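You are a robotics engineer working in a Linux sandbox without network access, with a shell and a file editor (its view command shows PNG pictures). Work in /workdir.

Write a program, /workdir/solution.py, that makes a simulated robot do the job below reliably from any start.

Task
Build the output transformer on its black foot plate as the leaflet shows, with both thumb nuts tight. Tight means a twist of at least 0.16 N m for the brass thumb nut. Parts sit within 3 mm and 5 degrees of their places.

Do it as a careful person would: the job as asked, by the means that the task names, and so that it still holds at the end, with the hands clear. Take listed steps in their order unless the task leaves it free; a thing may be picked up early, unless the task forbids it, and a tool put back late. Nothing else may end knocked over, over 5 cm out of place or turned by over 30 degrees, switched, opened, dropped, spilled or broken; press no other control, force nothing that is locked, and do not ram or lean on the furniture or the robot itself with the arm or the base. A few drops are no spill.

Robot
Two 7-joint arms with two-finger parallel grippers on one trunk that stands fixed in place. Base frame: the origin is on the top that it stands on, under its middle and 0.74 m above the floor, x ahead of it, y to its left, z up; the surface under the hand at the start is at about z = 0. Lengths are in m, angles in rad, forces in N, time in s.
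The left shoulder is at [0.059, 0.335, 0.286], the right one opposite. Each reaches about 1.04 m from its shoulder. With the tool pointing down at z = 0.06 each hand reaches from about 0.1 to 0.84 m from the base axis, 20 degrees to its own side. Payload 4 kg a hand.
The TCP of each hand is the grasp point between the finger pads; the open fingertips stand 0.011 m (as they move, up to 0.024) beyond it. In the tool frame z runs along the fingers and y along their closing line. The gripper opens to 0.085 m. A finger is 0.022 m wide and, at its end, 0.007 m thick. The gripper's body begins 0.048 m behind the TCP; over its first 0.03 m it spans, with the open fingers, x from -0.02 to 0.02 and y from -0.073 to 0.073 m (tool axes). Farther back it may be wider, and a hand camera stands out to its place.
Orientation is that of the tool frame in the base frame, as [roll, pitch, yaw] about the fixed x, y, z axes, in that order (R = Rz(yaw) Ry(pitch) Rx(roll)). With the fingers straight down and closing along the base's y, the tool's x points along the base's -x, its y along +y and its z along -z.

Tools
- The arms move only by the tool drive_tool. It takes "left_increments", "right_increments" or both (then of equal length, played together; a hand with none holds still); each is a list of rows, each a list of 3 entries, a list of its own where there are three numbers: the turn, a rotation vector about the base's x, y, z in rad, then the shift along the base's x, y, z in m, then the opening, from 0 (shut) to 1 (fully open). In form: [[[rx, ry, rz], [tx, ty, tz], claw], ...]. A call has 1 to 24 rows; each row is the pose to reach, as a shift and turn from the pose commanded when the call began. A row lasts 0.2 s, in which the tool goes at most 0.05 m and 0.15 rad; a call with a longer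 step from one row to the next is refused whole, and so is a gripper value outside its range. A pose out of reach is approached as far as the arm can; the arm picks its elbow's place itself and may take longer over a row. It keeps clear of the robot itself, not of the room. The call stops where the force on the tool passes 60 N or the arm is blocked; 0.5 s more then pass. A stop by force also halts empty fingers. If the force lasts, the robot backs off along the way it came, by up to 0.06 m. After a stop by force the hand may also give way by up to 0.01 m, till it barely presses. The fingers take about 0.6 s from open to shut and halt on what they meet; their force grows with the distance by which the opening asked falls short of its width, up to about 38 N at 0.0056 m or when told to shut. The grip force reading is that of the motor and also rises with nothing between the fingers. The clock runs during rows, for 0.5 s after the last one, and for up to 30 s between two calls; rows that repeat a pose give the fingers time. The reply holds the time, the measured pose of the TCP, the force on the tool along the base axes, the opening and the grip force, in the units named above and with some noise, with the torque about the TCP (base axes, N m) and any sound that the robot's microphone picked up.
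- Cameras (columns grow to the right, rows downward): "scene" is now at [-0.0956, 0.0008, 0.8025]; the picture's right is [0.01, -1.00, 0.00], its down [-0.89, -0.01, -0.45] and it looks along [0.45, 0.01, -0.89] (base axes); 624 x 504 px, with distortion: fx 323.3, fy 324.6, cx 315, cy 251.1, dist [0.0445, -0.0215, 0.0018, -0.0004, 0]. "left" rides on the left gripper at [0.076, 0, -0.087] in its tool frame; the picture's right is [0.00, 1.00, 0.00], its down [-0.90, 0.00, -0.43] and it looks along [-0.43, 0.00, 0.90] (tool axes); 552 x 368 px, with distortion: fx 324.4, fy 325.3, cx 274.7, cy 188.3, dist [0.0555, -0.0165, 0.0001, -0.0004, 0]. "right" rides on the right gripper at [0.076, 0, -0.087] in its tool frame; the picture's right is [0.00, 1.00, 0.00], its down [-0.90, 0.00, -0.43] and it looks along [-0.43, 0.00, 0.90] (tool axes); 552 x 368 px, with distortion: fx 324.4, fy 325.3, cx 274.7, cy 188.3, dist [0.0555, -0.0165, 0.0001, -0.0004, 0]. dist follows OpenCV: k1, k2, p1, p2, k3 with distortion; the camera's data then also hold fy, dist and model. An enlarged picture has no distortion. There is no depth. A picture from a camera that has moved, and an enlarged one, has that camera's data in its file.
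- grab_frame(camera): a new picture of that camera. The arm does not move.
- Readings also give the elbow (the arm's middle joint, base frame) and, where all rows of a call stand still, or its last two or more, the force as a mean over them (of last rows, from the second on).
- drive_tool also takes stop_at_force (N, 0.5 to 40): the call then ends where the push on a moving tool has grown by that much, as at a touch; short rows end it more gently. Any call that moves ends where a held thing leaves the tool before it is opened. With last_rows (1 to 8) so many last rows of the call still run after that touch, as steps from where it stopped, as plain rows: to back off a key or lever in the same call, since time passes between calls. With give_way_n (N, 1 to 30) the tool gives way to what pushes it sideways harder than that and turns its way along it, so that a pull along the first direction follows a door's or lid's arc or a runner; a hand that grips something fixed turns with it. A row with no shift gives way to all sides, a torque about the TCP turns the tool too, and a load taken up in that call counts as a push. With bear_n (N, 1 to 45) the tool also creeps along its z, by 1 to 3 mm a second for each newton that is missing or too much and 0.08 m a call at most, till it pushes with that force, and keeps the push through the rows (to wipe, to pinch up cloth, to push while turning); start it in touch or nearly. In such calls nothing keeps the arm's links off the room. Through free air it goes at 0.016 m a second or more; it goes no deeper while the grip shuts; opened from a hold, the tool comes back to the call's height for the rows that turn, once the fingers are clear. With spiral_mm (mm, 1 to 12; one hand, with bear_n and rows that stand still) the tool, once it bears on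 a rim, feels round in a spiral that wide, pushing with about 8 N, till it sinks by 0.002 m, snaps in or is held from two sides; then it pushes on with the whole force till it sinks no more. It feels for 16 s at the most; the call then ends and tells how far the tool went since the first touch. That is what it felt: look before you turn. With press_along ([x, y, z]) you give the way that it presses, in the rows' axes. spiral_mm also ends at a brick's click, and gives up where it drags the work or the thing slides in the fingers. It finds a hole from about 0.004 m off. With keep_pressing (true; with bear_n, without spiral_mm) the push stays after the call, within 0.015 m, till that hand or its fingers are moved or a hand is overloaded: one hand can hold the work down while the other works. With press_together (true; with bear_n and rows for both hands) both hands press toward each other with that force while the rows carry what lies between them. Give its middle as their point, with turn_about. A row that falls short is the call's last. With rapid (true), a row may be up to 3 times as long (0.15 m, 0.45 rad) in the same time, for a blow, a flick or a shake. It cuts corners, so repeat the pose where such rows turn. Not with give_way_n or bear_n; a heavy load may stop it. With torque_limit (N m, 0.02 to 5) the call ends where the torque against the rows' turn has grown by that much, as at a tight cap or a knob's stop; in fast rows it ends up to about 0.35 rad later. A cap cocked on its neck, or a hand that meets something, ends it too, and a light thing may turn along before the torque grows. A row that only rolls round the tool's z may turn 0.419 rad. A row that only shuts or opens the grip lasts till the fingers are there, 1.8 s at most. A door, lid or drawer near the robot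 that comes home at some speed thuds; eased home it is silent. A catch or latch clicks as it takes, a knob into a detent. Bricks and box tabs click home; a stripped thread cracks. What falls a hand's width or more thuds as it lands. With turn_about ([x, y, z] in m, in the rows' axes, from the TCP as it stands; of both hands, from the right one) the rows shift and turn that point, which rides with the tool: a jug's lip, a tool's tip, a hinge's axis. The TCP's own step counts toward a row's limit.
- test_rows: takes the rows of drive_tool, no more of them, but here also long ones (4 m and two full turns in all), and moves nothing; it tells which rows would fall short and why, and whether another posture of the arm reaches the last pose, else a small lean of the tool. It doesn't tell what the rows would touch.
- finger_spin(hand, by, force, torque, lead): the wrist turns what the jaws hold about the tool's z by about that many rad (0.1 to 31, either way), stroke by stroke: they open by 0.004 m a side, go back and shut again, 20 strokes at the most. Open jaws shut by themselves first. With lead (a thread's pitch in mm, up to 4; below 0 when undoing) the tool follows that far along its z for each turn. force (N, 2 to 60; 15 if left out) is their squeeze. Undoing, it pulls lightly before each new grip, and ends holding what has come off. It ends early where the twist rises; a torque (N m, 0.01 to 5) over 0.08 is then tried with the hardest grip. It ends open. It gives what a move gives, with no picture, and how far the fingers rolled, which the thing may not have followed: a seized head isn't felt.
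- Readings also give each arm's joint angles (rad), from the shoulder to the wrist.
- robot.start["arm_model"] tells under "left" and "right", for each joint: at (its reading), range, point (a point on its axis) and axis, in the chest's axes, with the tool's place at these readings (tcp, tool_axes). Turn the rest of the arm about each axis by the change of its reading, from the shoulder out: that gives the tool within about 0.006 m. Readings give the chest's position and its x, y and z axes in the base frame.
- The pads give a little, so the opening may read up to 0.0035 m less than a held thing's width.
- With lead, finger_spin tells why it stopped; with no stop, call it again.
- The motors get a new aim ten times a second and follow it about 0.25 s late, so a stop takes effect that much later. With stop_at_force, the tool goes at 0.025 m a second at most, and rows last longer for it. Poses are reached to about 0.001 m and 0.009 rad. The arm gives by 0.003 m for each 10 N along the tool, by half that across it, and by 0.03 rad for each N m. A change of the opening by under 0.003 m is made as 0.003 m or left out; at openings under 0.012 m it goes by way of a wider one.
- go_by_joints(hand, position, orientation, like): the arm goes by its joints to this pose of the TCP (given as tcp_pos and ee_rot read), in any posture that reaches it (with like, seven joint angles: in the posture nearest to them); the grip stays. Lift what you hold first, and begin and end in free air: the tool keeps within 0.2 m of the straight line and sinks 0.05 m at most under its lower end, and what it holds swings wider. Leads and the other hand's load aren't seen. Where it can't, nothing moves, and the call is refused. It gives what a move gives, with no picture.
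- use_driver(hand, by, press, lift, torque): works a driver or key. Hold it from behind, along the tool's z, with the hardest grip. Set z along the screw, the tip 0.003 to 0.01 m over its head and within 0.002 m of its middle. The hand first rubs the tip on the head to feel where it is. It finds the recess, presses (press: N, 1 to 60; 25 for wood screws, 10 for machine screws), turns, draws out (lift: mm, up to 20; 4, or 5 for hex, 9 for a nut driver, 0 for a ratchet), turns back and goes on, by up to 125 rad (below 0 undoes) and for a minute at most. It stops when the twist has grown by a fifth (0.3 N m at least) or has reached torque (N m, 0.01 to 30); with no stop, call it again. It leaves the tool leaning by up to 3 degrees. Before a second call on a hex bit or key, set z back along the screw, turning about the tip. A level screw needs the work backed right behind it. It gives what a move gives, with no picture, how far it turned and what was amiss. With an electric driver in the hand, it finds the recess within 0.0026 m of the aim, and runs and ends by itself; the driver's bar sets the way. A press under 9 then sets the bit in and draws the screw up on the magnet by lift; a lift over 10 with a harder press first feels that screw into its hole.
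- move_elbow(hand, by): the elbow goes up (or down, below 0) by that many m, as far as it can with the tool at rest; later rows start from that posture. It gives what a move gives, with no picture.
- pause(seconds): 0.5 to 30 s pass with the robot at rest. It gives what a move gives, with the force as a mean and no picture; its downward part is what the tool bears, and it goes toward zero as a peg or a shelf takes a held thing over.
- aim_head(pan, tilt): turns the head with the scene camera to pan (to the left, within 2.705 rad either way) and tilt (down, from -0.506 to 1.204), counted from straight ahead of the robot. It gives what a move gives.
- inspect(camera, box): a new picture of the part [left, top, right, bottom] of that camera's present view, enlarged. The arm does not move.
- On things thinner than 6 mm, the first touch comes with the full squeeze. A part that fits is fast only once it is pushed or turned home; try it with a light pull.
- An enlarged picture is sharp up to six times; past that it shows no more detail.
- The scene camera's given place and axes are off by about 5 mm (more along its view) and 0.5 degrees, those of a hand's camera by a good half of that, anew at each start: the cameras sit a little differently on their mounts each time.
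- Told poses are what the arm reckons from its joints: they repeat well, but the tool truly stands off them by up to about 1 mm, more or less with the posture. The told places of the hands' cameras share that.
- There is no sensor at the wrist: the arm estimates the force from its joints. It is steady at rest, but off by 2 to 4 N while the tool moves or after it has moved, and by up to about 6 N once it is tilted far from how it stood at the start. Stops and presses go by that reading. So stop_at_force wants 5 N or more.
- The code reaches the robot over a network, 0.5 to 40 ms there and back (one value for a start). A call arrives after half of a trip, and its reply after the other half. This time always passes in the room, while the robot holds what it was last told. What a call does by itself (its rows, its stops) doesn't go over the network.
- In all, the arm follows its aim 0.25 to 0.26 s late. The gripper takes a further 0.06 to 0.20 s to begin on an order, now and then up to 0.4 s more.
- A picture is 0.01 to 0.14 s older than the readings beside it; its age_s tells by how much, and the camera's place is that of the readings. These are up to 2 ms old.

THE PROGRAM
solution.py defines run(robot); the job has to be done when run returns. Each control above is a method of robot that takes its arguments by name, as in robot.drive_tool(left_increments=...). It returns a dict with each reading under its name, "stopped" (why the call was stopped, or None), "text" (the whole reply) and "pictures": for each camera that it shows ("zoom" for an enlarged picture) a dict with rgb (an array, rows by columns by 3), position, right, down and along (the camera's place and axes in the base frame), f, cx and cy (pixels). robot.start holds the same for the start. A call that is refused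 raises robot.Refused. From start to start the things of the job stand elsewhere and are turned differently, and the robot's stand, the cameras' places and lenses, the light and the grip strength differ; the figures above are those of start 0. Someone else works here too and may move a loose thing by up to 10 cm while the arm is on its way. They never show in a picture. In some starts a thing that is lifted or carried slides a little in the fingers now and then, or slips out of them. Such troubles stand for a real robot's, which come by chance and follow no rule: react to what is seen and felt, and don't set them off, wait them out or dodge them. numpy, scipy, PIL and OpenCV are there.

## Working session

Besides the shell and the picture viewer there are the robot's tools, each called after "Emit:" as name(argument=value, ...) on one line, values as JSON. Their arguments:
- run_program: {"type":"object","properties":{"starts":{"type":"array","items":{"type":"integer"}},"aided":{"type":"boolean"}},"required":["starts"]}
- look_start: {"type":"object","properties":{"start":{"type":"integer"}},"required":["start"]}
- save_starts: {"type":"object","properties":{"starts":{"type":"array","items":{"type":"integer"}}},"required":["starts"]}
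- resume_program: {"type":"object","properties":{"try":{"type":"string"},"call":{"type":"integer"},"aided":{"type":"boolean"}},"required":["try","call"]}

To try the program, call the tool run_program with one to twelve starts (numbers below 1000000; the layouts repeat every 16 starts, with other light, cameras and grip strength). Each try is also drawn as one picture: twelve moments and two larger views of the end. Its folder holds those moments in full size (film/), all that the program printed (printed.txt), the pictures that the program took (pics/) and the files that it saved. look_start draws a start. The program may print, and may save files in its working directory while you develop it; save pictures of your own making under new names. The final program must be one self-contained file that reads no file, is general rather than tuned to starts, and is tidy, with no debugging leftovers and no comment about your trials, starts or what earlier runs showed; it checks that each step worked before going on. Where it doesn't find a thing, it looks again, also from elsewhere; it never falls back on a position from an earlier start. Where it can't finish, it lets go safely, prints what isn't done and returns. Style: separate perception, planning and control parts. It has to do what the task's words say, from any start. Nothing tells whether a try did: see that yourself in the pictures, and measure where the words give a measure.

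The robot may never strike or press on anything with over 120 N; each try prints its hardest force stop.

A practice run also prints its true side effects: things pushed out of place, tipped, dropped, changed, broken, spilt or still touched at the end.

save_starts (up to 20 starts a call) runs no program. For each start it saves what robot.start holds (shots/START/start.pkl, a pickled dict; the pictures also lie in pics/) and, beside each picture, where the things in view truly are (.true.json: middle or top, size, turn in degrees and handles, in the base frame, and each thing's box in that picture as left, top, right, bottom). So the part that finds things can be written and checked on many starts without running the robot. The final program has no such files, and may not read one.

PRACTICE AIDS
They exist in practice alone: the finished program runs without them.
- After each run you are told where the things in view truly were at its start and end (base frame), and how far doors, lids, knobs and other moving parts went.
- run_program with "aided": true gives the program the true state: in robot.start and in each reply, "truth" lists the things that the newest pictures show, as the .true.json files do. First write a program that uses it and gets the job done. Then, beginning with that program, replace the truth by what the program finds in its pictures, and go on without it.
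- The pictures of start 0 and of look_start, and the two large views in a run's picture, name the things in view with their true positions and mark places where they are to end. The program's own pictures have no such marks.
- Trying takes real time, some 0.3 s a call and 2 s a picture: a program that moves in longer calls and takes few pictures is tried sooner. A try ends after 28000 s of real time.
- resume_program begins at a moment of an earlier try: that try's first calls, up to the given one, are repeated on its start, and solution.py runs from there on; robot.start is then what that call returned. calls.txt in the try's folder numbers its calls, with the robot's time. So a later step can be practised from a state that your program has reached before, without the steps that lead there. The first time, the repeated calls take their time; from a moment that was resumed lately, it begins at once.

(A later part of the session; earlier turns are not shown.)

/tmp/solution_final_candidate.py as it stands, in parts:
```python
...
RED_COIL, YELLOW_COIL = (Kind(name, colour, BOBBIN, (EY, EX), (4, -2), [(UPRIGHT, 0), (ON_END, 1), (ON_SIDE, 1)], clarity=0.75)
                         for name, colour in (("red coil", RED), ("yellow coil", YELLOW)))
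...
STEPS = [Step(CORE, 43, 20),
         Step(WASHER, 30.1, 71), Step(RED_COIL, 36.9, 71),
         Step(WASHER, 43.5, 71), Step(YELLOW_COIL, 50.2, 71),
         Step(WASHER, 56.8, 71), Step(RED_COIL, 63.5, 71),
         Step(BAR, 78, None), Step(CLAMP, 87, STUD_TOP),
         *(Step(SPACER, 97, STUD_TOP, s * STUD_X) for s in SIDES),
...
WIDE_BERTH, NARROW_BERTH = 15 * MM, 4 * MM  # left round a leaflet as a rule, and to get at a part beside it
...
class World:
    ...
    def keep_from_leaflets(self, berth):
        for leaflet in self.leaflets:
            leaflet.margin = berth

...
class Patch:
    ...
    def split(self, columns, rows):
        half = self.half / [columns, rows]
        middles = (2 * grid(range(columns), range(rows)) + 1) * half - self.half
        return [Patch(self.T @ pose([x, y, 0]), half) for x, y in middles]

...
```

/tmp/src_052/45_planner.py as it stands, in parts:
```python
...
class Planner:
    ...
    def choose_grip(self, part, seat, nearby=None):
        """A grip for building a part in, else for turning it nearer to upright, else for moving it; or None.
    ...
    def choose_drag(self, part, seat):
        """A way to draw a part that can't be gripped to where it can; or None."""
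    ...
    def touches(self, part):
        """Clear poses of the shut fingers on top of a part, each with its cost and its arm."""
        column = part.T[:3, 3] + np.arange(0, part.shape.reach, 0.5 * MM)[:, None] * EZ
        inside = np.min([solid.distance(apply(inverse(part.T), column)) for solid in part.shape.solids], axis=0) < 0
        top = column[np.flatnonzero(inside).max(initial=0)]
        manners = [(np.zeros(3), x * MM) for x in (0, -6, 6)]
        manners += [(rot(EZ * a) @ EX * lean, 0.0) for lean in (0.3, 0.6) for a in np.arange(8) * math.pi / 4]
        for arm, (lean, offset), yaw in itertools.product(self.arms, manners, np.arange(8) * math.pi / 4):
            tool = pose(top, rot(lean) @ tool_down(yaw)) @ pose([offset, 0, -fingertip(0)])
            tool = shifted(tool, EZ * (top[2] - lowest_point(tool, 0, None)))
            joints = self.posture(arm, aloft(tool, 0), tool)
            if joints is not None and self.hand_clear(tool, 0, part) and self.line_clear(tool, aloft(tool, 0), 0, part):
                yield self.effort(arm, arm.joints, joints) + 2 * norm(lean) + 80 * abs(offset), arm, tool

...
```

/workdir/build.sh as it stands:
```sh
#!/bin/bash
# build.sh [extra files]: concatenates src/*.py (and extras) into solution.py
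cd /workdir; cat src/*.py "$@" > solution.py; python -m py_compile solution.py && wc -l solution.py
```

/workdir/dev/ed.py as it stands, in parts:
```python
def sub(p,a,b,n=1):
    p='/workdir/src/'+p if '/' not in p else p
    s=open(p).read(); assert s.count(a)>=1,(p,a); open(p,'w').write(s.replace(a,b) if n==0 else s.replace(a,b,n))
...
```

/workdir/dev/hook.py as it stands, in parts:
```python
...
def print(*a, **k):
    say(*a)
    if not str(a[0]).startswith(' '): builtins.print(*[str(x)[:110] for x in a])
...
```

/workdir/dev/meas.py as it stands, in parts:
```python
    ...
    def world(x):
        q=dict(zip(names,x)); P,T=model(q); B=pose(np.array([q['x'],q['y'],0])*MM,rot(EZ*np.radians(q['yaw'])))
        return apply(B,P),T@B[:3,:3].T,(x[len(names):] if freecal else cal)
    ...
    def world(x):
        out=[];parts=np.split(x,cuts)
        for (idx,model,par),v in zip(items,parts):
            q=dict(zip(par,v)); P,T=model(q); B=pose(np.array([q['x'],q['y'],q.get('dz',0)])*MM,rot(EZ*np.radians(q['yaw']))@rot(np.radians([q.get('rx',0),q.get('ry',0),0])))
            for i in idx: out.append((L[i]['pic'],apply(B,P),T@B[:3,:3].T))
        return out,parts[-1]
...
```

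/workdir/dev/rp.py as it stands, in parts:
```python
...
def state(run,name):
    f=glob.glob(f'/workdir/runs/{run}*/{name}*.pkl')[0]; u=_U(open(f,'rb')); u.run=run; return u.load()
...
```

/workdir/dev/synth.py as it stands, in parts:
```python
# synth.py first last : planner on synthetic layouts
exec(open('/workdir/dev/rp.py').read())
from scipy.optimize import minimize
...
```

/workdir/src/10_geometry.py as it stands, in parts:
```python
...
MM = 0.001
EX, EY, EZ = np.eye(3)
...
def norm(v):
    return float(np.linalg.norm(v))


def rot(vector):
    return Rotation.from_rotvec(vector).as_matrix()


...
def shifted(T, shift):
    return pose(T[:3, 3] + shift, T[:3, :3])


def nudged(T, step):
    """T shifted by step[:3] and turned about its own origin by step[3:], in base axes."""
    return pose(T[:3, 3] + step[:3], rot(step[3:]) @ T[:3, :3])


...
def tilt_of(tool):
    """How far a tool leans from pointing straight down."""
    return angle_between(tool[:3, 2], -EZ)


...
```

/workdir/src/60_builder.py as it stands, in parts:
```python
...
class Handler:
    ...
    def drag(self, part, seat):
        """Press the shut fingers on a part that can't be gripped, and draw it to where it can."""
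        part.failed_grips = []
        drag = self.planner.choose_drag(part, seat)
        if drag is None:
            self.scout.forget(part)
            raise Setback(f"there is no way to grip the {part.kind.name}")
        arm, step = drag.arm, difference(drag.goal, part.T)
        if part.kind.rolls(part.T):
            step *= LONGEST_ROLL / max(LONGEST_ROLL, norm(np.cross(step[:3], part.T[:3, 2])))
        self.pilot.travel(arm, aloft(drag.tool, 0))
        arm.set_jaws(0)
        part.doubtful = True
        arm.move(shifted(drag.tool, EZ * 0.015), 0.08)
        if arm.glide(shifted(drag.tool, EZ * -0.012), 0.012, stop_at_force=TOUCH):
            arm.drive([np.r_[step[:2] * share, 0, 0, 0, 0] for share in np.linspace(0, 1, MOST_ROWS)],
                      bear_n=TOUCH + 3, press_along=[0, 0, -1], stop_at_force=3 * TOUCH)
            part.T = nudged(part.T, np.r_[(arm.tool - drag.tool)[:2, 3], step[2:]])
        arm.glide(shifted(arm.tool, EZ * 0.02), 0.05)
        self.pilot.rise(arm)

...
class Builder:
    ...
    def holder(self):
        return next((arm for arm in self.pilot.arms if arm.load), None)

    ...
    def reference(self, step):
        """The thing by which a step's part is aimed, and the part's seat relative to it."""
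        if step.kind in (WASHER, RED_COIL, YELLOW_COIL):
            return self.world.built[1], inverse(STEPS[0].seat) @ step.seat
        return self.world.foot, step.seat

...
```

```bash
cd /workdir && cat > /tmp/t4.py <<'E'
exec(open('/workdir/dev/rp.py').read())
import time,inspect,sys
mode=sys.argv[1]
src=open('/workdir/src/45_planner.py').read()
if 't' in mode:
    src=src.replace('for lean in (0.3, 0.6) for a in np.arange(8) * math.pi / 4]','for lean in (0.2, 0.4, 0.6) for a in np.arange(12) * math.pi / 6]')
    src=src.replace('manners, np.arange(8) * math.pi / 4)','manners, np.arange(12) * math.pi / 6)')
if 'T' in mode:
    src=src.replace('for lean in (0.3, 0.6) for a in np.arange(8) * math.pi / 4]','for lean in (0.15, 0.3, 0.45, 0.6) for a in np.arange(16) * math.pi / 8]')
    src=src.replace('manners, np.arange(8) * math.pi / 4)','manners, np.arange(16) * math.pi / 8)')
exec(src)
b=state('041_start42','state_4_192'); w=b.world; pl=b.planner
if 'b' in mode:
    for t in w.bases: t.margin=0.006
part=[p for p in w.loose if p.kind is YELLOW_COIL][0]
ref,seat=b.reference(STEPS[4]); seat=ref.T@seat
b2=state('046_start58','state_4_234'); T0=[p for p in b2.world.loose if p.kind is YELLOW_COIL][0].T
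T0=nudged(T0,np.r_[2.8*MM,-0.2*MM,0,-0.008,-0.021,-0.005])
rng=np.random.default_rng(1); out=[]; t=time.time()
for k in range(9):
    part.T=nudged(T0,np.r_[rng.normal(0,[1.5*MM,1.5*MM,0.4*MM]),rng.normal(0,0.012,3)])
    if k not in (0,1,3,8): continue
    d=pl.choose_drag(part,seat)
    out.append('-' if d is None else '%s/%d/%s'%(d.arm.side,np.degrees(tilt_of(d.tool)),(d.goal[:2,3]*1e3).round()))
print(mode,' '.join(out),'touches',len(list(pl.touches(part))),'%.0f s'%(time.time()-t))
E
(for m in b t tb; do python /tmp/t4.py $m; done) & (for m in T Tb; do python /tmp/t4.py $m; done); wait
```

```text
b right/17/[129. 217.] right/17/[132. 226.] right/17/[131. 225.] right/17/[129. 217.] touches 2 8 s
T left/34/[129. 217.] left/34/[132. 226.] left/34/[131. 225.] left/34/[129. 217.] touches 15 21 s
t right/22/[ 75. 206.] right/22/[132. 226.] right/22/[ 80. 212.] right/22/[ 75. 206.] touches 6 15 s
tb right/11/[129. 217.] right/22/[132. 226.] right/22/[ 87. 219.] right/11/[129. 217.] touches 11 13 s
Tb right/17/[129. 217.] right/17/[132. 226.] right/17/[131. 225.] right/17/[129. 217.] touches 34 24 s
```

```bash
cd /workdir && python - <<'E'
exec(open('dev/ed.py').read())
sub('src/45_planner.py','''        manners = [(np.zeros(3), x * MM) for x in (0, -6, 6)]
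        manners += [(rot(EZ * a) @ EX * lean, 0.0) for lean in (0.3, 0.6) for a in np.arange(8) * math.pi / 4]
        for arm, (lean, offset), yaw in itertools.product(self.arms, manners, np.arange(8) * math.pi / 4):''',
'''        bearings = np.radians(np.arange(0, 360, 30))
        manners = [(np.zeros(3), x * MM) for x in (0, -6, 6)]
        manners += [(rot(EZ * bearing) @ EX * lean, 0.0) for lean in (0.2, 0.4, 0.6) for bearing in bearings]
        for arm, (lean, offset), yaw in itertools.product(self.arms, manners, bearings):''')
sub('src/60_builder.py','shifted(drag.tool, EZ * -0.012), 0.012','shifted(drag.tool, EZ * -0.016), 0.012')
E
cat dev/common.py | head; cat > /tmp/t6.py <<'E'
exec(open('/workdir/dev/rp.py').read())
import time,sys,re
runs=sys.argv[1:]
for run in runs:
    d=glob.glob(f'/workdir/runs/{run}')[0]
    files=sorted(glob.glob(d+'/state_*.pkl'),key=lambda f:int(f[:-4].split('_')[-1]))
    seen=set(); line=[]
    for f in files:
        k=int(f.split('_')[-2])
        if k in seen or k in (1,3,5,8,11,14): continue
        seen.add(k)
        b=state(run,os.path.basename(f)[:-4]); w=b.world; pl=b.planner; step=STEPS[k]
        w.__dict__.setdefault('decoys',[])
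        if b.holder(): continue
        ref,seat=b.reference(step); seat=ref.T@seat
        parts=[p for p in w.loose if p.kind is step.kind]
        if not parts: continue
        part=min(parts,key=lambda p:norm(p.T[:3,3]-seat[:3,3])); T0=part.T
        w.keep_from_leaflets(WIDE_BERTH)
        g=pl.choose_grip(part,seat)
        if g is not None and g.cost<1.6: continue
        rng=np.random.default_rng(k); out=''
        for j in range(5):
            part.T=nudged(T0,np.r_[rng.normal(0,1.5*MM,2),0,0,0,rng.normal(0,0.015)])
            w.keep_from_leaflets(WIDE_BERTH)
            if pl.choose_grip(part,seat): out+='G'; continue
            w.keep_from_leaflets(NARROW_BERTH)
            if pl.choose_grip(part,seat): out+='g'; continue
            out+='D' if pl.choose_drag(part,seat) else '-'
        line.append('%s@%s:%s'%(step.kind.name,(T0[:2,3]*1e3).round().astype(int),out))
    print(run,int(run.split('start')[1])%16,'; '.join(line),flush=True)
E
ls -d runs/04[0168]*; (timeout 560 python /tmp/t6.py 040_start3{2,3,4,5,6,7,8,9} > /tmp/o1.txt 2>&1) & (timeout 560 python /tmp/t6.py 041_start4{0,1,2,3} 046_start6{0,1,2,3} > /tmp/o2.txt 2>&1); wait; cat /tmp/o1.txt /tmp/o2.txt
```

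```text
import glob,pickle,time,sys
for f in sorted(glob.glob('/workdir/src/*.py')): exec(compile(open(f).read(),f,'exec'))
np.set_printoptions(precision=2,suppress=True,linewidth=190)
RUNS={s:f'/workdir/runs/{"007" if s in(4,8) else "008"}_start{s}' for s in(0,1,3,4,6,7,8,10,11,14)}
def load(s): return pickle.load(open(RUNS[s]+'/log.pkl','rb'))
def draw(view,items,crop=None,w=400):
    im=np.clip(view.rgb,0,255).astype(np.uint8); allp=[]
    pts=[(outline(view,sh,T)[1],c) for sh,T,c in items]
    x0=y0=0; s=w/im.shape[1]
    if crop and pts and len(pts[0][0]):
runs/040_start32
runs/040_start33
runs/040_start34
runs/040_start35
runs/040_start36
runs/040_start37
runs/040_start38
runs/040_start39
runs/041_start40
runs/041_start41
runs/041_start42
runs/041_start43
runs/041_start44
runs/041_start45
runs/041_start46
runs/041_start47
runs/041_start48
runs/041_start49
runs/041_start52
runs/041_start55
runs/046_start58
runs/046_start59
runs/046_start60
runs/046_start61
runs/046_start62
runs/046_start63
runs/046_start64
runs/046_start65
runs/048_start65
runs/048_start66
runs/048_start67
runs/048_start68
runs/048_start69
runs/048_start70
runs/048_start71
runs/048_start72
040_start32 0 yellow coil@[ 50 202]:GGGGG; core bar@[161 -55]:GGGGG; thumb nut@[ 156 -157]:DDDDD
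040_start33 1 core bar@[104 196]:DDDDD; thumb nut@[212  68]:GGGGG
040_start34 2 spacer@[247  42]:DDDDD
040_start35 3 red coil@[202 448]:GGGGG; spacer@[177 273]:DDDDD
040_start36 4 red coil@[150 484]:GGGGG; core bar@[470 523]:GGgGG
040_start37 5 
040_start38 6 core bar@[496 257]:ggggg
040_start39 7 red coil@[152 235]:GGGGG
041_start40 8 core bar@[463 329]:DDDDD; spacer@[458 163]:ggggg
041_start41 9 core bar@[227 420]:GGGGG; thumb nut@[180  36]:GGGGG; thumb nut@[74 88]:GGGGG
041_start42 10 yellow coil@[159 290]:DGGDD; red coil@[ -5 421]:GGGGG; spacer@[452 -60]:DDDDD; thumb nut@[100 -33]:GGGGG
```

```bash
cd /workdir && pkill -f t6.py; ./build.sh; rm -rf /tmp/src_053; cp -r src /tmp/src_053; cp solution.py /tmp/solution_053.py; md5sum solution.py
```

```text
2589 solution.py
2002e3052640d65581ebbfb8a1070042  solution.py
```

Emit:
run_program(starts=[81,82,83,84,85,86,88,90])

```text
start 81: the program ran to its end; ended at 1567 s after 807 calls; force stops 0; side effects: none; picture: runs/053_start81/film.png
truly, at the start (base frame, m): three-legged core middle [0.249, 0.181, 0.037], turned 142.0 degrees; insulating washer middle [0.275, -0.267, 0.024], turned -90.0 degrees; red coil middle [0.344, 0.349, 0.006], turned -16.0 degrees; insulating washer middle [0.36, -0.267, 0.024], turned -90.0 degrees; yellow coil middle [0.352, 0.151, 0.015], turned 9.0 degrees; insulating washer middle [0.445, -0.267, 0.024], turned -90.0 degrees; red coil middle [0.472, 0.212, 0.015], turned -168.0 degrees; core bar middle [0.105, 0.197, 0.007], turned 49.0 degrees; steel clamp middle [0.435, 0.085, 0.022], turned -90.0 degrees; ceramic spacer middle [0.312, -0.36, 0.008], turned -15.0 degrees; ceramic spacer middle [0.245, -0.16, 0.017], turned 47.0 degrees; brown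 terminal board middle [0.435, -0.095, 0.028], turned -90.0 degrees; brass thumb nut middle [0.291, -0.126, 0.016], turned 12.0 degrees; brass thumb nut middle [0.212, 0.069, 0.011], turned -160.0 degrees; transformer leaflet middle [0.624, 0.03, 0.133], turned -90.0 degrees; transformer kit board middle [0.36, -0.005, 0.012], turned -90.0 degrees
truly, at the end (base frame, m): three-legged core middle [0.3, -0.005, 0.043], turned 89.0 degrees; red coil middle [0.3, -0.006, 0.064], turned -91.0 degrees; yellow coil middle [0.3, -0.006, 0.05], turned -91.0 degrees; red coil middle [0.3, -0.006, 0.037], turned 90.0 degrees; steel clamp middle [0.301, -0.005, 0.084], turned -90.0 degrees; brown terminal board middle [0.3, -0.006, 0.109], turned -91.0 degrees; brass thumb nut middle [0.299, -0.063, 0.116], turned -50.0 degrees; brass thumb nut middle [0.301, 0.053, 0.116], turned 177.0 degrees
The transformer is built and both thumb nuts are tight.

start 82: the program ran to its end; ended at 1513 s after 772 calls; force stops 0; side effects: none; picture: runs/053_start82/film.png
truly, at the start (base frame, m): three-legged core middle [0.353, 0.342, 0.033], turned -46.0 degrees; insulating washer middle [0.275, -0.267, 0.024], turned -90.0 degrees; red coil middle [0.41, 0.205, 0.015], turned 94.0 degrees; insulating washer middle [0.36, -0.267, 0.024], turned -90.0 degrees; yellow coil middle [0.441, 0.336, 0.01], turned 69.0 degrees; insulating washer middle [0.445, -0.267, 0.024], turned -90.0 degrees; red coil middle [0.324, 0.17, 0.015], turned -12.0 degrees; core bar middle [0.21, 0.118, 0.014], turned -1.0 degrees; steel clamp middle [0.435, 0.085, 0.022], turned -90.0 degrees; ceramic spacer middle [0.237, 0.039, 0.017], turned 67.0 degrees; ceramic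 spacer middle [0.245, -0.119, 0.017], turned -36.0 degrees; brown terminal board middle [0.435, -0.095, 0.028], turned -90.0 degrees; brass thumb nut middle [0.488, 0.103, 0.016], turned -44.0 degrees; brass thumb nut middle [0.327, -0.164, 0.016], turned -105.0 degrees; transformer kit board middle [0.36, -0.005, 0.012], turned -90.0 degrees; transformer leaflet middle [0.645, 0.011, 0.133], turned -91.0 degrees
truly, at the end (base frame, m): three-legged core middle [0.3, -0.005, 0.043], turned -91.0 degrees; red coil middle [0.3, -0.006, 0.064], turned 89.0 degrees; yellow coil middle [0.3, -0.006, 0.05], turned 89.0 degrees; red coil middle [0.3, -0.005, 0.037], turned -91.0 degrees; steel clamp middle [0.3, -0.005, 0.084], turned -91.0 degrees; brown terminal board middle [0.3, -0.006, 0.109], turned -91.0 degrees; brass thumb nut middle [0.301, 0.053, 0.116], turned -74.0 degrees; brass thumb nut middle [0.299, -0.063, 0.115], turned 49.0 degrees
The transformer is built and both thumb nuts are tight.

start 83: the program ran to its end; ended at 1670 s after 866 calls; force stops 0; side effects: none; picture: runs/053_start83/film.png
truly, at the start (base frame, m): three-legged core middle [0.371, 0.543, 0.033], turned 121.0 degrees; insulating washer middle [0.275, -0.067, 0.024], turned -90.0 degrees; red coil middle [0.275, 0.461, 0.015], turned -90.0 degrees; insulating washer middle [0.36, -0.067, 0.024], turned -90.0 degrees; yellow coil middle [0.419, 0.412, 0.015], turned -90.0 degrees; insulating washer middle [0.445, -0.067, 0.024], turned -90.0 degrees; red coil middle [0.202, 0.448, 0.011], turned 81.0 degrees; core bar middle [0.317, 0.375, 0.016], turned 103.0 degrees; steel clamp middle [0.435, 0.285, 0.022], turned -90.0 degrees; ceramic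 spacer middle [0.17, 0.266, 0.008], turned -155.0 degrees; ceramic spacer middle [0.167, -0.029, 0.008], turned -175.0 degrees; brown terminal board middle [0.435, 0.105, 0.028], turned -90.0 degrees; brass thumb nut middle [0.327, -0.148, 0.007], turned 108.0 degrees; brass thumb nut middle [0.215, -0.143, 0.007], turned 79.0 degrees; transformer leaflet middle [0.628, 0.208, 0.133], turned -90.0 degrees; transformer kit board middle [0.36, 0.195, 0.012], turned -90.0 degrees
truly, at the end (base frame, m): three-legged core middle [0.3, 0.195, 0.043], turned 89.0 degrees; red coil middle [0.301, 0.195, 0.037], turned -91.0 degrees; yellow coil middle [0.3, 0.194, 0.05], turned -91.0 degrees; red coil middle [0.3, 0.195, 0.064], turned -91.0 degrees; core bar middle [0.3, 0.194, 0.078], turned 90.0 degrees; steel clamp middle [0.299, 0.194, 0.084], turned -91.0 degrees; ceramic spacer middle [0.299, 0.137, 0.097], turned -176.0 degrees; brown terminal board middle [0.3, 0.195, 0.109], turned -90.0 degrees; brass thumb nut middle [0.301, 0.253, 0.115], turned -136.0 degrees; brass thumb nut middle [0.299, 0.137, 0.116], turned 84.0 degrees
Setback: the left arm stopped short: stopped in row 5 (left hand): the held thing left the tool; the commanded pose is now the measured one
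Setback: the right arm stopped short: stopped in row 5 (right hand): the held thing left the tool; the commanded pose is now the measured one
The transformer is built and both thumb nuts are tight.

start 84: the program ran to its end; ended at 1601 s after 842 calls; force stops 0; side effects: none; picture: runs/053_start84/film.png
truly, at the start (base frame, m): three-legged core middle [0.226, 0.21, 0.037], turned 109.0 degrees; insulating washer middle [0.275, -0.067, 0.024], turned -90.0 degrees; insulating washer middle [0.36, -0.067, 0.024], turned -90.0 degrees; yellow coil middle [0.333, 0.5, 0.015], turned -72.0 degrees; insulating washer middle [0.445, -0.067, 0.024], turned -90.0 degrees; red coil middle [0.266, 0.343, 0.015], turned -28.0 degrees; core bar middle [0.47, 0.523, 0.007], turned 6.0 degrees; steel clamp middle [0.435, 0.285, 0.022], turned -90.0 degrees; ceramic spacer middle [0.481, -0.158, 0.008], turned 138.0 degrees; ceramic spacer middle [0.15, -0.046, 0.008], turned 140.0 degrees; brown terminal board middle [0.435, 0.105, 0.028], turned -90.0 degrees; brass thumb nut middle [0.425, -0.006, 0.016], turned -78.0 degrees; brass thumb nut middle [0.376, -0.009, 0.016], turned -5.0 degrees; transformer leaflet middle [0.621, 0.223, 0.133], turned -91.0 degrees; transformer kit board middle [0.36, 0.195, 0.012], turned -90.0 degrees; black foot plate middle [0.3, 0.195, 0.063], turned -90.0 degrees
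truly, at the end (base frame, m): three-legged core middle [0.3, 0.196, 0.043], turned 90.0 degrees; red coil middle [0.3, 0.196, 0.064], turned -91.0 degrees; yellow coil middle [0.3, 0.196, 0.05], turned -90.0 degrees; red coil middle [0.3, 0.197, 0.037], turned -90.0 degrees; core bar middle [0.3, 0.195, 0.078], turned -91.0 degrees; steel clamp middle [0.3, 0.196, 0.084], turned -90.0 degrees; ceramic spacer middle [0.3, 0.138, 0.097], turned -143.0 degrees; brown terminal board middle [0.3, 0.195, 0.109], turned -90.0 degrees; brass thumb nut middle [0.299, 0.138, 0.116], turned -17.0 degrees; brass thumb nut middle [0.3, 0.254, 0.115], turned -67.0 degrees
Setback: the jaws didn't close on the red coil
Setback: the red coil isn't where it was seen
Setback: the right arm stopped short: stopped in row 2 (right hand): the held thing left the tool; the commanded pose is now the measured one
The transformer is built and both thumb nuts are tight.

start 85: the program ran to its end; ended at 1481 s after 767 calls; force stops 0; side effects: none; picture: runs/053_start85/film.png
truly, at the start (base frame, m): three-legged core middle [0.142, 0.07, 0.028], turned 27.0 degrees; insulating washer middle [0.275, -0.267, 0.024], turned -90.0 degrees; red coil middle [0.206, 0.259, 0.012], turned 16.0 degrees; insulating washer middle [0.36, -0.267, 0.024], turned -90.0 degrees; yellow coil middle [0.354, 0.138, 0.015], turned 45.0 degrees; insulating washer middle [0.445, -0.267, 0.024], turned -90.0 degrees; red coil middle [0.442, 0.215, 0.015], turned 97.0 degrees; core bar middle [0.465, 0.317, 0.014], turned 59.0 degrees; steel clamp middle [0.435, 0.085, 0.022], turned -90.0 degrees; ceramic spacer middle [0.241, 0.144, 0.017], turned -155.0 degrees; ceramic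 spacer middle [0.36, 0.072, 0.017], turned 75.0 degrees; brown terminal board middle [0.435, -0.095, 0.028], turned -90.0 degrees; brass thumb nut middle [0.357, -0.164, 0.016], turned 127.0 degrees; brass thumb nut middle [0.144, -0.164, 0.007], turned 156.0 degrees; transformer leaflet middle [0.64, -0.048, 0.133], turned -88.0 degrees; transformer kit board middle [0.36, -0.005, 0.012], turned -90.0 degrees
truly, at the end (base frame, m): three-legged core middle [0.3, -0.006, 0.043], turned 89.0 degrees; red coil middle [0.3, -0.006, 0.064], turned -91.0 degrees; yellow coil middle [0.3, -0.006, 0.05], turned 90.0 degrees; red coil middle [0.3, -0.006, 0.037], turned 90.0 degrees; core bar middle [0.3, -0.006, 0.078], turned 89.0 degrees; steel clamp middle [0.3, -0.006, 0.084], turned -91.0 degrees; ceramic spacer middle [0.3, 0.052, 0.097], turned 52.0 degrees; brown terminal board middle [0.3, -0.006, 0.109], turned -91.0 degrees; brass thumb nut middle [0.301, 0.053, 0.116], turned -59.0 degrees; brass thumb nut middle [0.299, -0.063, 0.116], turned -149.0 degrees
The transformer is built and both thumb nuts are tight.

start 86: the program ran to its end; ended at 1482 s after 750 calls; force stops 0; side effects: none; picture: runs/053_start86/film.png
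truly, at the start (base frame, m): three-legged core middle [0.186, -0.008, 0.033], turned -132.0 degrees; insulating washer middle [0.275, -0.167, 0.024], turned -90.0 degrees; red coil middle [0.251, 0.368, 0.015], turned 111.0 degrees; insulating washer middle [0.36, -0.167, 0.024], turned -90.0 degrees; yellow coil middle [0.402, 0.422, 0.011], turned -101.0 degrees; insulating washer middle [0.445, -0.167, 0.024], turned -90.0 degrees; red coil middle [0.475, 0.359, 0.015], turned -111.0 degrees; core bar middle [0.496, 0.255, 0.016], turned 75.0 degrees; steel clamp middle [0.435, 0.185, 0.022], turned -90.0 degrees; ceramic spacer middle [0.299, -0.253, 0.008], turned -168.0 degrees; ceramic spacer middle [0.56, -0.176, 0.008], turned -82.0 degrees; brown terminal board middle [0.435, 0.005, 0.028], turned -90.0 degrees; brass thumb nut middle [0.493, -0.074, 0.016], turned 128.0 degrees; brass thumb nut middle [0.169, 0.169, 0.007], turned 175.0 degrees; yellow duster middle [0.295, -0.356, 0.018], its own corners [[0.342, -0.33, 0.001], [0.383, -0.407, 0.012], [0.207, -0.363, 0.001], [0.188, -0.282, 0.002]], 24% lying open; transformer leaflet middle [0.637, 0.079, 0.133], turned -90.0 degrees
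truly, at the end (base frame, m): three-legged core middle [0.301, 0.095, 0.043], turned -91.0 degrees; red coil middle [0.301, 0.095, 0.037], turned 89.0 degrees; insulating washer middle [0.301, 0.094, 0.043], turned -91.0 degrees; yellow coil middle [0.301, 0.095, 0.05], turned -91.0 degrees; insulating washer middle [0.301, 0.095, 0.057], turned -91.0 degrees; red coil middle [0.3, 0.095, 0.064], turned -91.0 degrees; core bar middle [0.3, 0.095, 0.078], turned 89.0 degrees; steel clamp middle [0.301, 0.095, 0.084], turned -91.0 degrees; ceramic spacer middle [0.3, 0.037, 0.097], turned -20.0 degrees; brown terminal board middle [0.3, 0.095, 0.109], turned -90.0 degrees; brass thumb nut middle [0.3, 0.037, 0.115], turned 12.0 degrees; brass thumb nut middle [0.301, 0.153, 0.116], turned -162.0 degrees
The transformer is built and both thumb nuts are tight.

start 88: the program ran to its end; ended at 1986 s after 967 calls; force stops 0; side effects: none; picture: runs/053_start88/film.png
truly, at the start (base frame, m): three-legged core middle [0.219, 0.433, 0.037], turned -149.0 degrees; insulating washer middle [0.225, -0.067, 0.024], turned -90.0 degrees; insulating washer middle [0.31, -0.067, 0.024], turned -90.0 degrees; yellow coil middle [0.459, 0.477, 0.012], turned -92.0 degrees; insulating washer middle [0.395, -0.067, 0.024], turned -90.0 degrees; red coil middle [0.343, 0.547, 0.006], turned 64.0 degrees; core bar middle [0.463, 0.329, 0.011], turned -90.0 degrees; steel clamp middle [0.385, 0.285, 0.022], turned -90.0 degrees; ceramic spacer middle [0.38, -0.126, 0.007], turned 180.0 degrees; ceramic spacer middle [0.457, 0.163, 0.008], turned -84.0 degrees; brown terminal board middle [0.385, 0.105, 0.028], turned -90.0 degrees; brass thumb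 nut middle [0.219, 0.083, 0.016], turned -122.0 degrees; brass thumb nut middle [0.342, 0.269, 0.016], turned 79.0 degrees; transformer kit board middle [0.31, 0.195, 0.012], turned -90.0 degrees; transformer leaflet middle [0.586, 0.189, 0.133], turned -91.0 degrees; black foot plate middle [0.25, 0.195, 0.063], turned -90.0 degrees
truly, at the end (base frame, m): three-legged core middle [0.25, 0.195, 0.043], turned 89.0 degrees; red coil middle [0.249, 0.195, 0.037], turned -91.0 degrees; yellow coil middle [0.25, 0.195, 0.05], turned 89.0 degrees; red coil middle [0.249, 0.195, 0.064], turned -91.0 degrees; core bar middle [0.25, 0.195, 0.078], turned -91.0 degrees; steel clamp middle [0.25, 0.195, 0.084], turned -91.0 degrees; ceramic spacer middle [0.249, 0.137, 0.097], turned -149.0 degrees; brown terminal board middle [0.25, 0.195, 0.109], turned -90.0 degrees; brass thumb nut middle [0.249, 0.137, 0.116], turned 12.0 degrees; brass thumb nut middle [0.251, 0.253, 0.115], turned 24.0 degrees
Setback: the yellow coil isn't where it was seen
Setback: the core bar isn't where it was seen
The transformer is built and both thumb nuts are tight.

start 90: the program ran to its end; ended at 1500 s after 841 calls; force stops 0; side effects: none; picture: runs/053_start90/film.png
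truly, at the start (base frame, m): three-legged core middle [0.253, 0.334, 0.037], turned -36.0 degrees; insulating washer middle [0.225, -0.067, 0.024], turned -90.0 degrees; red coil middle [-0.005, 0.42, 0.006], turned 19.0 degrees; insulating washer middle [0.31, -0.067, 0.024], turned -90.0 degrees; yellow coil middle [0.16, 0.29, 0.013], turned -32.0 degrees; insulating washer middle [0.395, -0.067, 0.024], turned -90.0 degrees; red coil middle [0.395, 0.461, 0.015], turned -90.0 degrees; core bar middle [0.367, 0.554, 0.007], turned -151.0 degrees; steel clamp middle [0.385, 0.285, 0.022], turned -90.0 degrees; ceramic spacer middle [0.445, -0.058, 0.017], turned 0.0 degrees; ceramic spacer middle [0.178, 0.076, 0.017], turned -117.0 degrees; brown terminal board middle [0.385, 0.105, 0.028], turned -90.0 degrees; brass thumb nut middle [0.32, 0.042, 0.016], turned -70.0 degrees; brass thumb nut middle [0.1, -0.032, 0.007], turned 122.0 degrees; transformer leaflet middle [0.583, 0.171, 0.133], turned -94.0 degrees; transformer kit board middle [0.31, 0.195, 0.012], turned -90.0 degrees
truly, at the end (base frame, m): three-legged core middle [0.25, 0.194, 0.043], turned -90.0 degrees; red coil middle [0.251, 0.194, 0.064], turned 90.0 degrees; yellow coil middle [0.25, 0.194, 0.05], turned 89.0 degrees; red coil middle [0.251, 0.195, 0.037], turned -90.0 degrees; core bar middle [0.249, 0.194, 0.078], turned 89.0 degrees; steel clamp middle [0.25, 0.194, 0.084], turned -91.0 degrees; ceramic spacer middle [0.249, 0.137, 0.097], turned -7.0 degrees; brown terminal board middle [0.25, 0.195, 0.109], turned -91.0 degrees; brass thumb nut middle [0.25, 0.253, 0.115], turned -138.0 degrees; brass thumb nut middle [0.249, 0.137, 0.116], turned -136.0 degrees
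Setback: the left arm stopped short: stopped in row 4 (left hand): the held thing left the tool; the commanded pose is now the measured one
Setback: the terminal board doesn't go home
The transformer is built and both thumb nuts are tight.
```

Emit:
run_program(starts=[87,89,91,92,93,94,95,96])

```text
start 87: the program ran to its end; ended at 1543 s after 812 calls; force stops 0; side effects: none; picture: runs/054_start87/film.png
truly, at the start (base frame, m): three-legged core middle [0.132, 0.068, 0.012], turned 92.0 degrees; insulating washer middle [0.225, -0.117, 0.024], turned -90.0 degrees; red coil middle [0.155, 0.235, 0.011], turned 91.0 degrees; insulating washer middle [0.31, -0.117, 0.024], turned -90.0 degrees; yellow coil middle [0.26, 0.395, 0.015], turned 26.0 degrees; insulating washer middle [0.395, -0.117, 0.024], turned -90.0 degrees; red coil middle [0.321, 0.499, 0.006], turned -50.0 degrees; core bar middle [0.441, 0.407, 0.016], turned 136.0 degrees; steel clamp middle [0.385, 0.235, 0.022], turned -90.0 degrees; ceramic spacer middle [0.215, 0.242, 0.017], turned 164.0 degrees; ceramic spacer middle [0.423, -0.2, 0.008], turned -122.0 degrees; brown terminal board middle [0.385, 0.055, 0.028], turned -90.0 degrees; brass thumb nut middle [0.176, 0.156, 0.016], turned 18.0 degrees; brass thumb nut middle [0.436, -0.025, 0.016], turned 22.0 degrees; transformer leaflet middle [0.596, 0.158, 0.133], turned -89.0 degrees; steel thumb nut middle [0.195, 0.683, 0.119], turned -90.0 degrees
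truly, at the end (base frame, m): three-legged core middle [0.25, 0.145, 0.043], turned -91.0 degrees; red coil middle [0.251, 0.146, 0.037], turned 90.0 degrees; yellow coil middle [0.251, 0.146, 0.05], turned -91.0 degrees; red coil middle [0.25, 0.145, 0.064], turned -91.0 degrees; core bar middle [0.25, 0.144, 0.078], turned 89.0 degrees; steel clamp middle [0.25, 0.144, 0.084], turned -90.0 degrees; ceramic spacer middle [0.249, 0.087, 0.097], turned -27.0 degrees; brown terminal board middle [0.25, 0.144, 0.109], turned -90.0 degrees; brass thumb nut middle [0.251, 0.203, 0.116], turned -79.0 degrees; brass thumb nut middle [0.249, 0.087, 0.115], turned -1.0 degrees
The transformer is built and both thumb nuts are tight.

start 89: the program ran to its end; ended at 6166 s after 2640 calls; force stops 0; side effects: none; picture: runs/054_start89/film.png
truly, at the start (base frame, m): three-legged core middle [0.295, 0.323, 0.037], turned 72.0 degrees; insulating washer middle [0.275, -0.117, 0.024], turned -90.0 degrees; red coil middle [0.341, 0.499, 0.006], turned 142.0 degrees; insulating washer middle [0.36, -0.117, 0.024], turned -90.0 degrees; yellow coil middle [0.376, 0.269, 0.015], turned 177.0 degrees; insulating washer middle [0.445, -0.117, 0.024], turned -90.0 degrees; red coil middle [0.472, 0.434, 0.015], turned 95.0 degrees; core bar middle [0.227, 0.42, 0.016], turned -154.0 degrees; steel clamp middle [0.435, 0.235, 0.022], turned -90.0 degrees; ceramic spacer middle [0.154, 0.253, 0.008], turned -116.0 degrees; ceramic spacer middle [0.47, -0.051, 0.017], turned -85.0 degrees; brown terminal board middle [0.435, 0.055, 0.028], turned -90.0 degrees; brass thumb nut middle [0.073, 0.088, 0.007], turned 17.0 degrees; brass thumb nut middle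 [0.176, 0.036, 0.007], turned -41.0 degrees; bulged capacitor middle [0.25, 0.56, 0.035], turned -90.0 degrees; transformer kit board middle [0.36, 0.145, 0.012], turned -90.0 degrees
truly, at the end (base frame, m): three-legged core middle [0.3, 0.145, 0.043], turned 90.0 degrees; red coil middle [0.3, 0.145, 0.064], turned 90.0 degrees; yellow coil middle [0.3, 0.146, 0.05], turned 90.0 degrees; red coil middle [0.3, 0.145, 0.037], turned 90.0 degrees; steel clamp middle [0.3, 0.145, 0.084], turned -90.0 degrees; brown terminal board middle [0.3, 0.145, 0.11], turned -90.0 degrees; brass thumb nut middle [0.3, 0.203, 0.119], turned 136.0 degrees; brass thumb nut middle [0.051, 0.027, 0.012], turned 3.0 degrees
Setback: the jaws didn't close on the red coil
Setback: the red coil isn't where it was seen
Setback: the left arm stopped short: stopped in row 2 (left hand): the held thing left the tool; the commanded pose is now the measured one
Setback: the left arm stopped short: stopped in row 4 (left hand): the held thing left the tool; the commanded pose is now the measured one
Setback: the left arm stopped short: stopped in row 4 (left hand): the held thing left the tool; the commanded pose is now the measured one
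Setback: there is no way to grip the thumb nut
Setback: no thumb nut is seen
Setback: there is no way to grip the thumb nut
Setback: no thumb nut is seen
Setback: there is no way to grip the thumb nut
Setback: no thumb nut is seen
Setback: the thumb nut isn't where it was seen
Setback: no thumb nut is seen
Setback: there is no way to grip the thumb nut
Setback: no thumb nut is seen
Setback: no thumb nut is seen
Setback: there is no way to grip the thumb nut
Setback: the jaws didn't close on the thumb nut
Setback: the thumb nut isn't where it was seen
Setback: no thumb nut is seen
Setback: there is no way to grip the thumb nut
Setback: no thumb nut is seen
Setback: there is no way to grip the thumb nut
Setback: no thumb nut is seen
Setback: there is no way to grip the thumb nut
Setback: no thumb nut is seen
Setback: there is no way to grip the thumb nut
Setback: no thumb nut is seen
Setback: there is no way to grip the thumb nut
Not finished (too many attempts have failed): not built in: thumb nut; the thumb nuts aren't known to be tight.

start 91: the program ran to its end; ended at 1548 s after 806 calls; force stops 0; side effects: none; picture: runs/054_start91/film.png
truly, at the start (base frame, m): three-legged core middle [0.561, 0.3, 0.028], turned -111.0 degrees; insulating washer middle [0.275, -0.267, 0.024], turned -90.0 degrees; red coil middle [0.14, 0.07, 0.006], turned 115.0 degrees; insulating washer middle [0.36, -0.267, 0.024], turned -90.0 degrees; yellow coil middle [0.245, 0.155, 0.015], turned -6.0 degrees; insulating washer middle [0.445, -0.267, 0.024], turned -90.0 degrees; red coil middle [0.468, 0.239, 0.015], turned -95.0 degrees; core bar middle [0.425, 0.324, 0.007], turned 1.0 degrees; steel clamp middle [0.435, 0.085, 0.022], turned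 -90.0 degrees; ceramic spacer middle [0.326, -0.189, 0.017], turned 117.0 degrees; ceramic spacer middle [0.23, -0.014, 0.017], turned -81.0 degrees; brown terminal board middle [0.435, -0.095, 0.028], turned -90.0 degrees; brass thumb nut middle [0.354, -0.113, 0.016], turned 146.0 degrees; brass thumb nut middle [0.509, -0.218, 0.009], turned 70.0 degrees; transformer leaflet middle [0.635, -0.005, 0.133], turned -90.0 degrees; transformer kit board middle [0.36, -0.005, 0.012], turned -90.0 degrees
truly, at the end (base frame, m): three-legged core middle [0.3, -0.005, 0.043], turned -91.0 degrees; red coil middle [0.3, -0.006, 0.037], turned -91.0 degrees; yellow coil middle [0.299, -0.006, 0.05], turned -91.0 degrees; red coil middle [0.3, -0.005, 0.064], turned -91.0 degrees; core bar middle [0.3, -0.005, 0.078], turned -90.0 degrees; steel clamp middle [0.3, -0.005, 0.084], turned -90.0 degrees; ceramic spacer middle [0.3, -0.063, 0.097], turned 155.0 degrees; brown terminal board middle [0.3, -0.005, 0.109], turned -91.0 degrees; brass thumb nut middle [0.301, 0.053, 0.116], turned -131.0 degrees; brass thumb nut middle [0.299, -0.063, 0.115], turned -30.0 degrees
Setback: the left arm stopped short: stopped in row 5 (left hand): the held thing left the tool; the commanded pose is now the measured one
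The transformer is built and both thumb nuts are tight.

start 92: the program ran to its end; ended at 1715 s after 863 calls; force stops 0; side effects: none; picture: runs/054_start92/film.png
truly, at the start (base frame, m): three-legged core middle [0.208, 0.37, 0.037], turned 89.0 degrees; insulating washer middle [0.225, -0.067, 0.024], turned -90.0 degrees; red coil middle [0.467, 0.505, 0.011], turned -20.0 degrees; insulating washer middle [0.31, -0.067, 0.024], turned -90.0 degrees; yellow coil middle [0.348, 0.527, 0.011], turned 34.0 degrees; insulating washer middle [0.395, -0.067, 0.024], turned -90.0 degrees; red coil middle [0.421, 0.403, 0.015], turned -96.0 degrees; core bar middle [0.3, 0.355, 0.016], turned -90.0 degrees; steel clamp middle [0.385, 0.285, 0.022], turned -90.0 degrees; ceramic spacer middle [0.337, 0.006, 0.017], turned 162.0 degrees; ceramic spacer middle [0.392, -0.007, 0.017], turned -155.0 degrees; brown terminal board middle [0.385, 0.105, 0.028], turned -90.0 degrees; brass thumb nut middle [0.465, 0.075, 0.007], turned -5.0 degrees; brass thumb nut middle [0.179, 0.294, 0.016], turned -9.0 degrees; transformer leaflet middle [0.585, 0.195, 0.133], turned -90.0 degrees; transformer kit board middle [0.31, 0.195, 0.012], turned -90.0 degrees
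truly, at the end (base frame, m): three-legged core middle [0.25, 0.196, 0.043], turned 89.0 degrees; red coil middle [0.25, 0.196, 0.064], turned -90.0 degrees; yellow coil middle [0.25, 0.195, 0.05], turned 89.0 degrees; red coil middle [0.251, 0.195, 0.037], turned -90.0 degrees; core bar middle [0.249, 0.196, 0.078], turned -90.0 degrees; steel clamp middle [0.25, 0.196, 0.084], turned -90.0 degrees; ceramic spacer middle [0.25, 0.138, 0.097], turned -138.0 degrees; brown terminal board middle [0.25, 0.196, 0.109], turned -91.0 degrees; brass thumb nut middle [0.249, 0.137, 0.116], turned -86.0 degrees; brass thumb nut middle [0.251, 0.253, 0.116], turned 42.0 degrees
Setback: the yellow coil isn't where it was seen
The transformer is built and both thumb nuts are tight.

start 93: the program ran to its end; ended at 1589 s after 814 calls; force stops 0; side effects: none; picture: runs/054_start93/film.png
truly, at the start (base frame, m): three-legged core middle [0.324, 0.177, 0.037], turned 100.0 degrees; insulating washer middle [0.275, -0.267, 0.024], turned -90.0 degrees; red coil middle [0.355, 0.318, 0.012], turned -165.0 degrees; insulating washer middle [0.36, -0.267, 0.024], turned -90.0 degrees; yellow coil middle [0.155, 0.241, 0.006], turned 124.0 degrees; insulating washer middle [0.445, -0.267, 0.024], turned -90.0 degrees; red coil middle [0.527, 0.318, 0.006], turned 12.0 degrees; core bar middle [0.208, -0.061, 0.013], turned 118.0 degrees; steel clamp middle [0.435, 0.085, 0.022], turned -90.0 degrees; ceramic spacer middle [0.331, -0.355, 0.008], turned -91.0 degrees; ceramic spacer middle [0.176, 0.122, 0.008], turned -14.0 degrees; brown terminal board middle [0.435, -0.095, 0.028], turned -90.0 degrees; brass thumb nut middle [0.18, -0.225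, 0.007], turned 84.0 degrees; brass thumb nut middle [0.23, -0.178, 0.016], turned -156.0 degrees; transformer leaflet middle [0.621, 0.042, 0.133], turned -89.0 degrees; transformer kit board middle [0.36, -0.005, 0.012], turned -90.0 degrees
truly, at the end (base frame, m): three-legged core middle [0.3, -0.005, 0.043], turned 89.0 degrees; red coil middle [0.3, -0.005, 0.037], turned 90.0 degrees; yellow coil middle [0.3, -0.005, 0.05], turned 89.0 degrees; red coil middle [0.3, -0.005, 0.064], turned 89.0 degrees; steel clamp middle [0.301, -0.005, 0.084], turned -91.0 degrees; ceramic spacer middle [0.3, -0.063, 0.097], turned 15.0 degrees; brown terminal board middle [0.3, -0.005, 0.109], turned -91.0 degrees; brass thumb nut middle [0.299, -0.063, 0.115], turned -19.0 degrees; brass thumb nut middle [0.301, 0.053, 0.116], turned 11.0 degrees
Setback: the jaws didn't close on the core bar
Setback: the core bar isn't where it was seen
The transformer is built and both thumb nuts are tight.

start 94: the program ran to its end; ended at 1685 s after 847 calls; force stops 0; side effects: none; picture: runs/054_start94/film.png
truly, at the start (base frame, m): three-legged core middle [0.577, 0.284, 0.028], turned -86.0 degrees; insulating washer middle [0.275, -0.267, 0.024], turned -90.0 degrees; red coil middle [0.412, 0.351, 0.006], turned -22.0 degrees; insulating washer middle [0.36, -0.267, 0.024], turned -90.0 degrees; yellow coil middle [0.082, 0.177, 0.006], turned 138.0 degrees; insulating washer middle [0.445, -0.267, 0.024], turned -90.0 degrees; red coil middle [0.42, 0.235, 0.015], turned -22.0 degrees; core bar middle [0.195, 0.112, 0.012], turned -54.0 degrees; steel clamp middle [0.435, 0.085, 0.022], turned -90.0 degrees; ceramic spacer middle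 [0.223, -0.142, 0.017], turned 144.0 degrees; ceramic spacer middle [0.512, -0.144, 0.008], turned -101.0 degrees; brown terminal board middle [0.435, -0.095, 0.028], turned -90.0 degrees; brass thumb nut middle [0.232, -0.051, 0.016], turned 103.0 degrees; brass thumb nut middle [0.508, -0.199, 0.011], turned -19.0 degrees; transformer leaflet middle [0.635, -0.005, 0.133], turned -90.0 degrees; transformer kit board middle [0.36, -0.005, 0.012], turned -90.0 degrees
truly, at the end (base frame, m): three-legged core middle [0.301, -0.005, 0.043], turned -91.0 degrees; red coil middle [0.301, -0.005, 0.064], turned -91.0 degrees; yellow coil middle [0.3, -0.005, 0.05], turned 89.0 degrees; red coil middle [0.3, -0.005, 0.037], turned -91.0 degrees; steel clamp middle [0.3, -0.005, 0.084], turned -91.0 degrees; ceramic spacer middle [0.3, -0.063, 0.097], turned -132.0 degrees; brown terminal board middle [0.301, -0.005, 0.109], turned -91.0 degrees; brass thumb nut middle [0.301, 0.053, 0.116], turned 8.0 degrees; brass thumb nut middle [0.299, -0.063, 0.115], turned 93.0 degrees
Setback: the red coil isn't where it was seen
Setback: the right arm stopped short: stopped in row 2 (right hand): the held thing left the tool; the commanded pose is now the measured one
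The transformer is built and both thumb nuts are tight.

start 95: the program ran to its end; ended at 1538 s after 797 calls; force stops 0; side effects: none; picture: runs/054_start95/film.png
truly, at the start (base frame, m): three-legged core middle [0.247, 0.311, 0.037], turned 58.0 degrees; insulating washer middle [0.275, -0.117, 0.024], turned -90.0 degrees; red coil middle [0.547, 0.481, 0.006], turned 146.0 degrees; insulating washer middle [0.36, -0.117, 0.024], turned -90.0 degrees; yellow coil middle [0.268, 0.423, 0.015], turned 165.0 degrees; insulating washer middle [0.445, -0.117, 0.024], turned -90.0 degrees; red coil middle [0.328, 0.333, 0.015], turned -174.0 degrees; core bar middle [0.372, 0.5, 0.007], turned -56.0 degrees; steel clamp middle [0.435, 0.235, 0.022], turned -90.0 degrees; ceramic spacer middle [0.34, -0.061, 0.017], turned 124.0 degrees; ceramic spacer middle [0.252, 0.248, 0.017], turned 71.0 degrees; brown terminal board middle [0.435, 0.055, 0.028], turned -90.0 degrees; brass thumb nut middle [0.323, -0.202, 0.007], turned -9.0 degrees; brass thumb nut middle [0.361, 0.218, 0.016], turned 96.0 degrees; transformer leaflet middle [0.626, 0.162, 0.133], turned -91.0 degrees; transformer kit board middle [0.36, 0.145, 0.012], turned -90.0 degrees
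truly, at the end (base frame, m): three-legged core middle [0.3, 0.145, 0.043], turned 89.0 degrees; red coil middle [0.299, 0.145, 0.064], turned 89.0 degrees; yellow coil middle [0.3, 0.145, 0.05], turned 90.0 degrees; red coil middle [0.299, 0.145, 0.037], turned 89.0 degrees; core bar middle [0.3, 0.145, 0.078], turned -91.0 degrees; steel clamp middle [0.3, 0.146, 0.084], turned -91.0 degrees; ceramic spacer middle [0.299, 0.088, 0.097], turned 138.0 degrees; brown terminal board middle [0.299, 0.146, 0.109], turned -91.0 degrees; brass thumb nut middle [0.299, 0.087, 0.116], turned 4.0 degrees; brass thumb nut middle [0.301, 0.203, 0.116], turned 122.0 degrees
Setback: the left arm stopped short: stopped in row 1 (left hand): the held thing left the tool; the commanded pose is now the measured one
The transformer is built and both thumb nuts are tight.

start 96: the program ran to its end; ended at 1445 s after 781 calls; force stops 0; side effects: none; picture: runs/054_start96/film.png
truly, at the start (base frame, m): three-legged core middle [0.301, 0.184, 0.037], turned 155.0 degrees; insulating washer middle [0.225, -0.317, 0.024], turned -90.0 degrees; red coil middle [0.531, 0.235, 0.006], turned -120.0 degrees; insulating washer middle [0.31, -0.317, 0.024], turned -90.0 degrees; yellow coil middle [0.054, 0.202, 0.006], turned 60.0 degrees; insulating washer middle [0.395, -0.317, 0.024], turned -90.0 degrees; red coil middle [0.317, 0.263, 0.013], turned 103.0 degrees; core bar middle [0.162, -0.055, 0.014], turned 52.0 degrees; steel clamp middle [0.385, 0.035, 0.022], turned -90.0 degrees; ceramic spacer middle [0.336, 0.036, 0.017], turned -176.0 degrees; ceramic spacer middle [0.263, 0.045, 0.017], turned 64.0 degrees; brown terminal board middle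 [0.385, -0.145, 0.028], turned -90.0 degrees; brass thumb nut middle [0.154, -0.154, 0.007], turned 141.0 degrees; brass thumb nut middle [0.337, -0.173, 0.016], turned -123.0 degrees; transformer leaflet middle [0.581, -0.075, 0.133], turned -92.0 degrees; transformer kit board middle [0.31, -0.055, 0.012], turned -90.0 degrees
truly, at the end (base frame, m): three-legged core middle [0.25, -0.055, 0.043], turned 90.0 degrees; red coil middle [0.251, -0.055, 0.064], turned -90.0 degrees; yellow coil middle [0.251, -0.055, 0.05], turned 90.0 degrees; red coil middle [0.251, -0.055, 0.037], turned 90.0 degrees; steel clamp middle [0.251, -0.055, 0.084], turned -91.0 degrees; ceramic spacer middle [0.25, -0.113, 0.097], turned 155.0 degrees; brown terminal board middle [0.25, -0.055, 0.109], turned -90.0 degrees; brass thumb nut middle [0.251, 0.003, 0.116], turned 99.0 degrees; brass thumb nut middle [0.249, -0.113, 0.115], turned -155.0 degrees
The transformer is built and both thumb nuts are tight.
```

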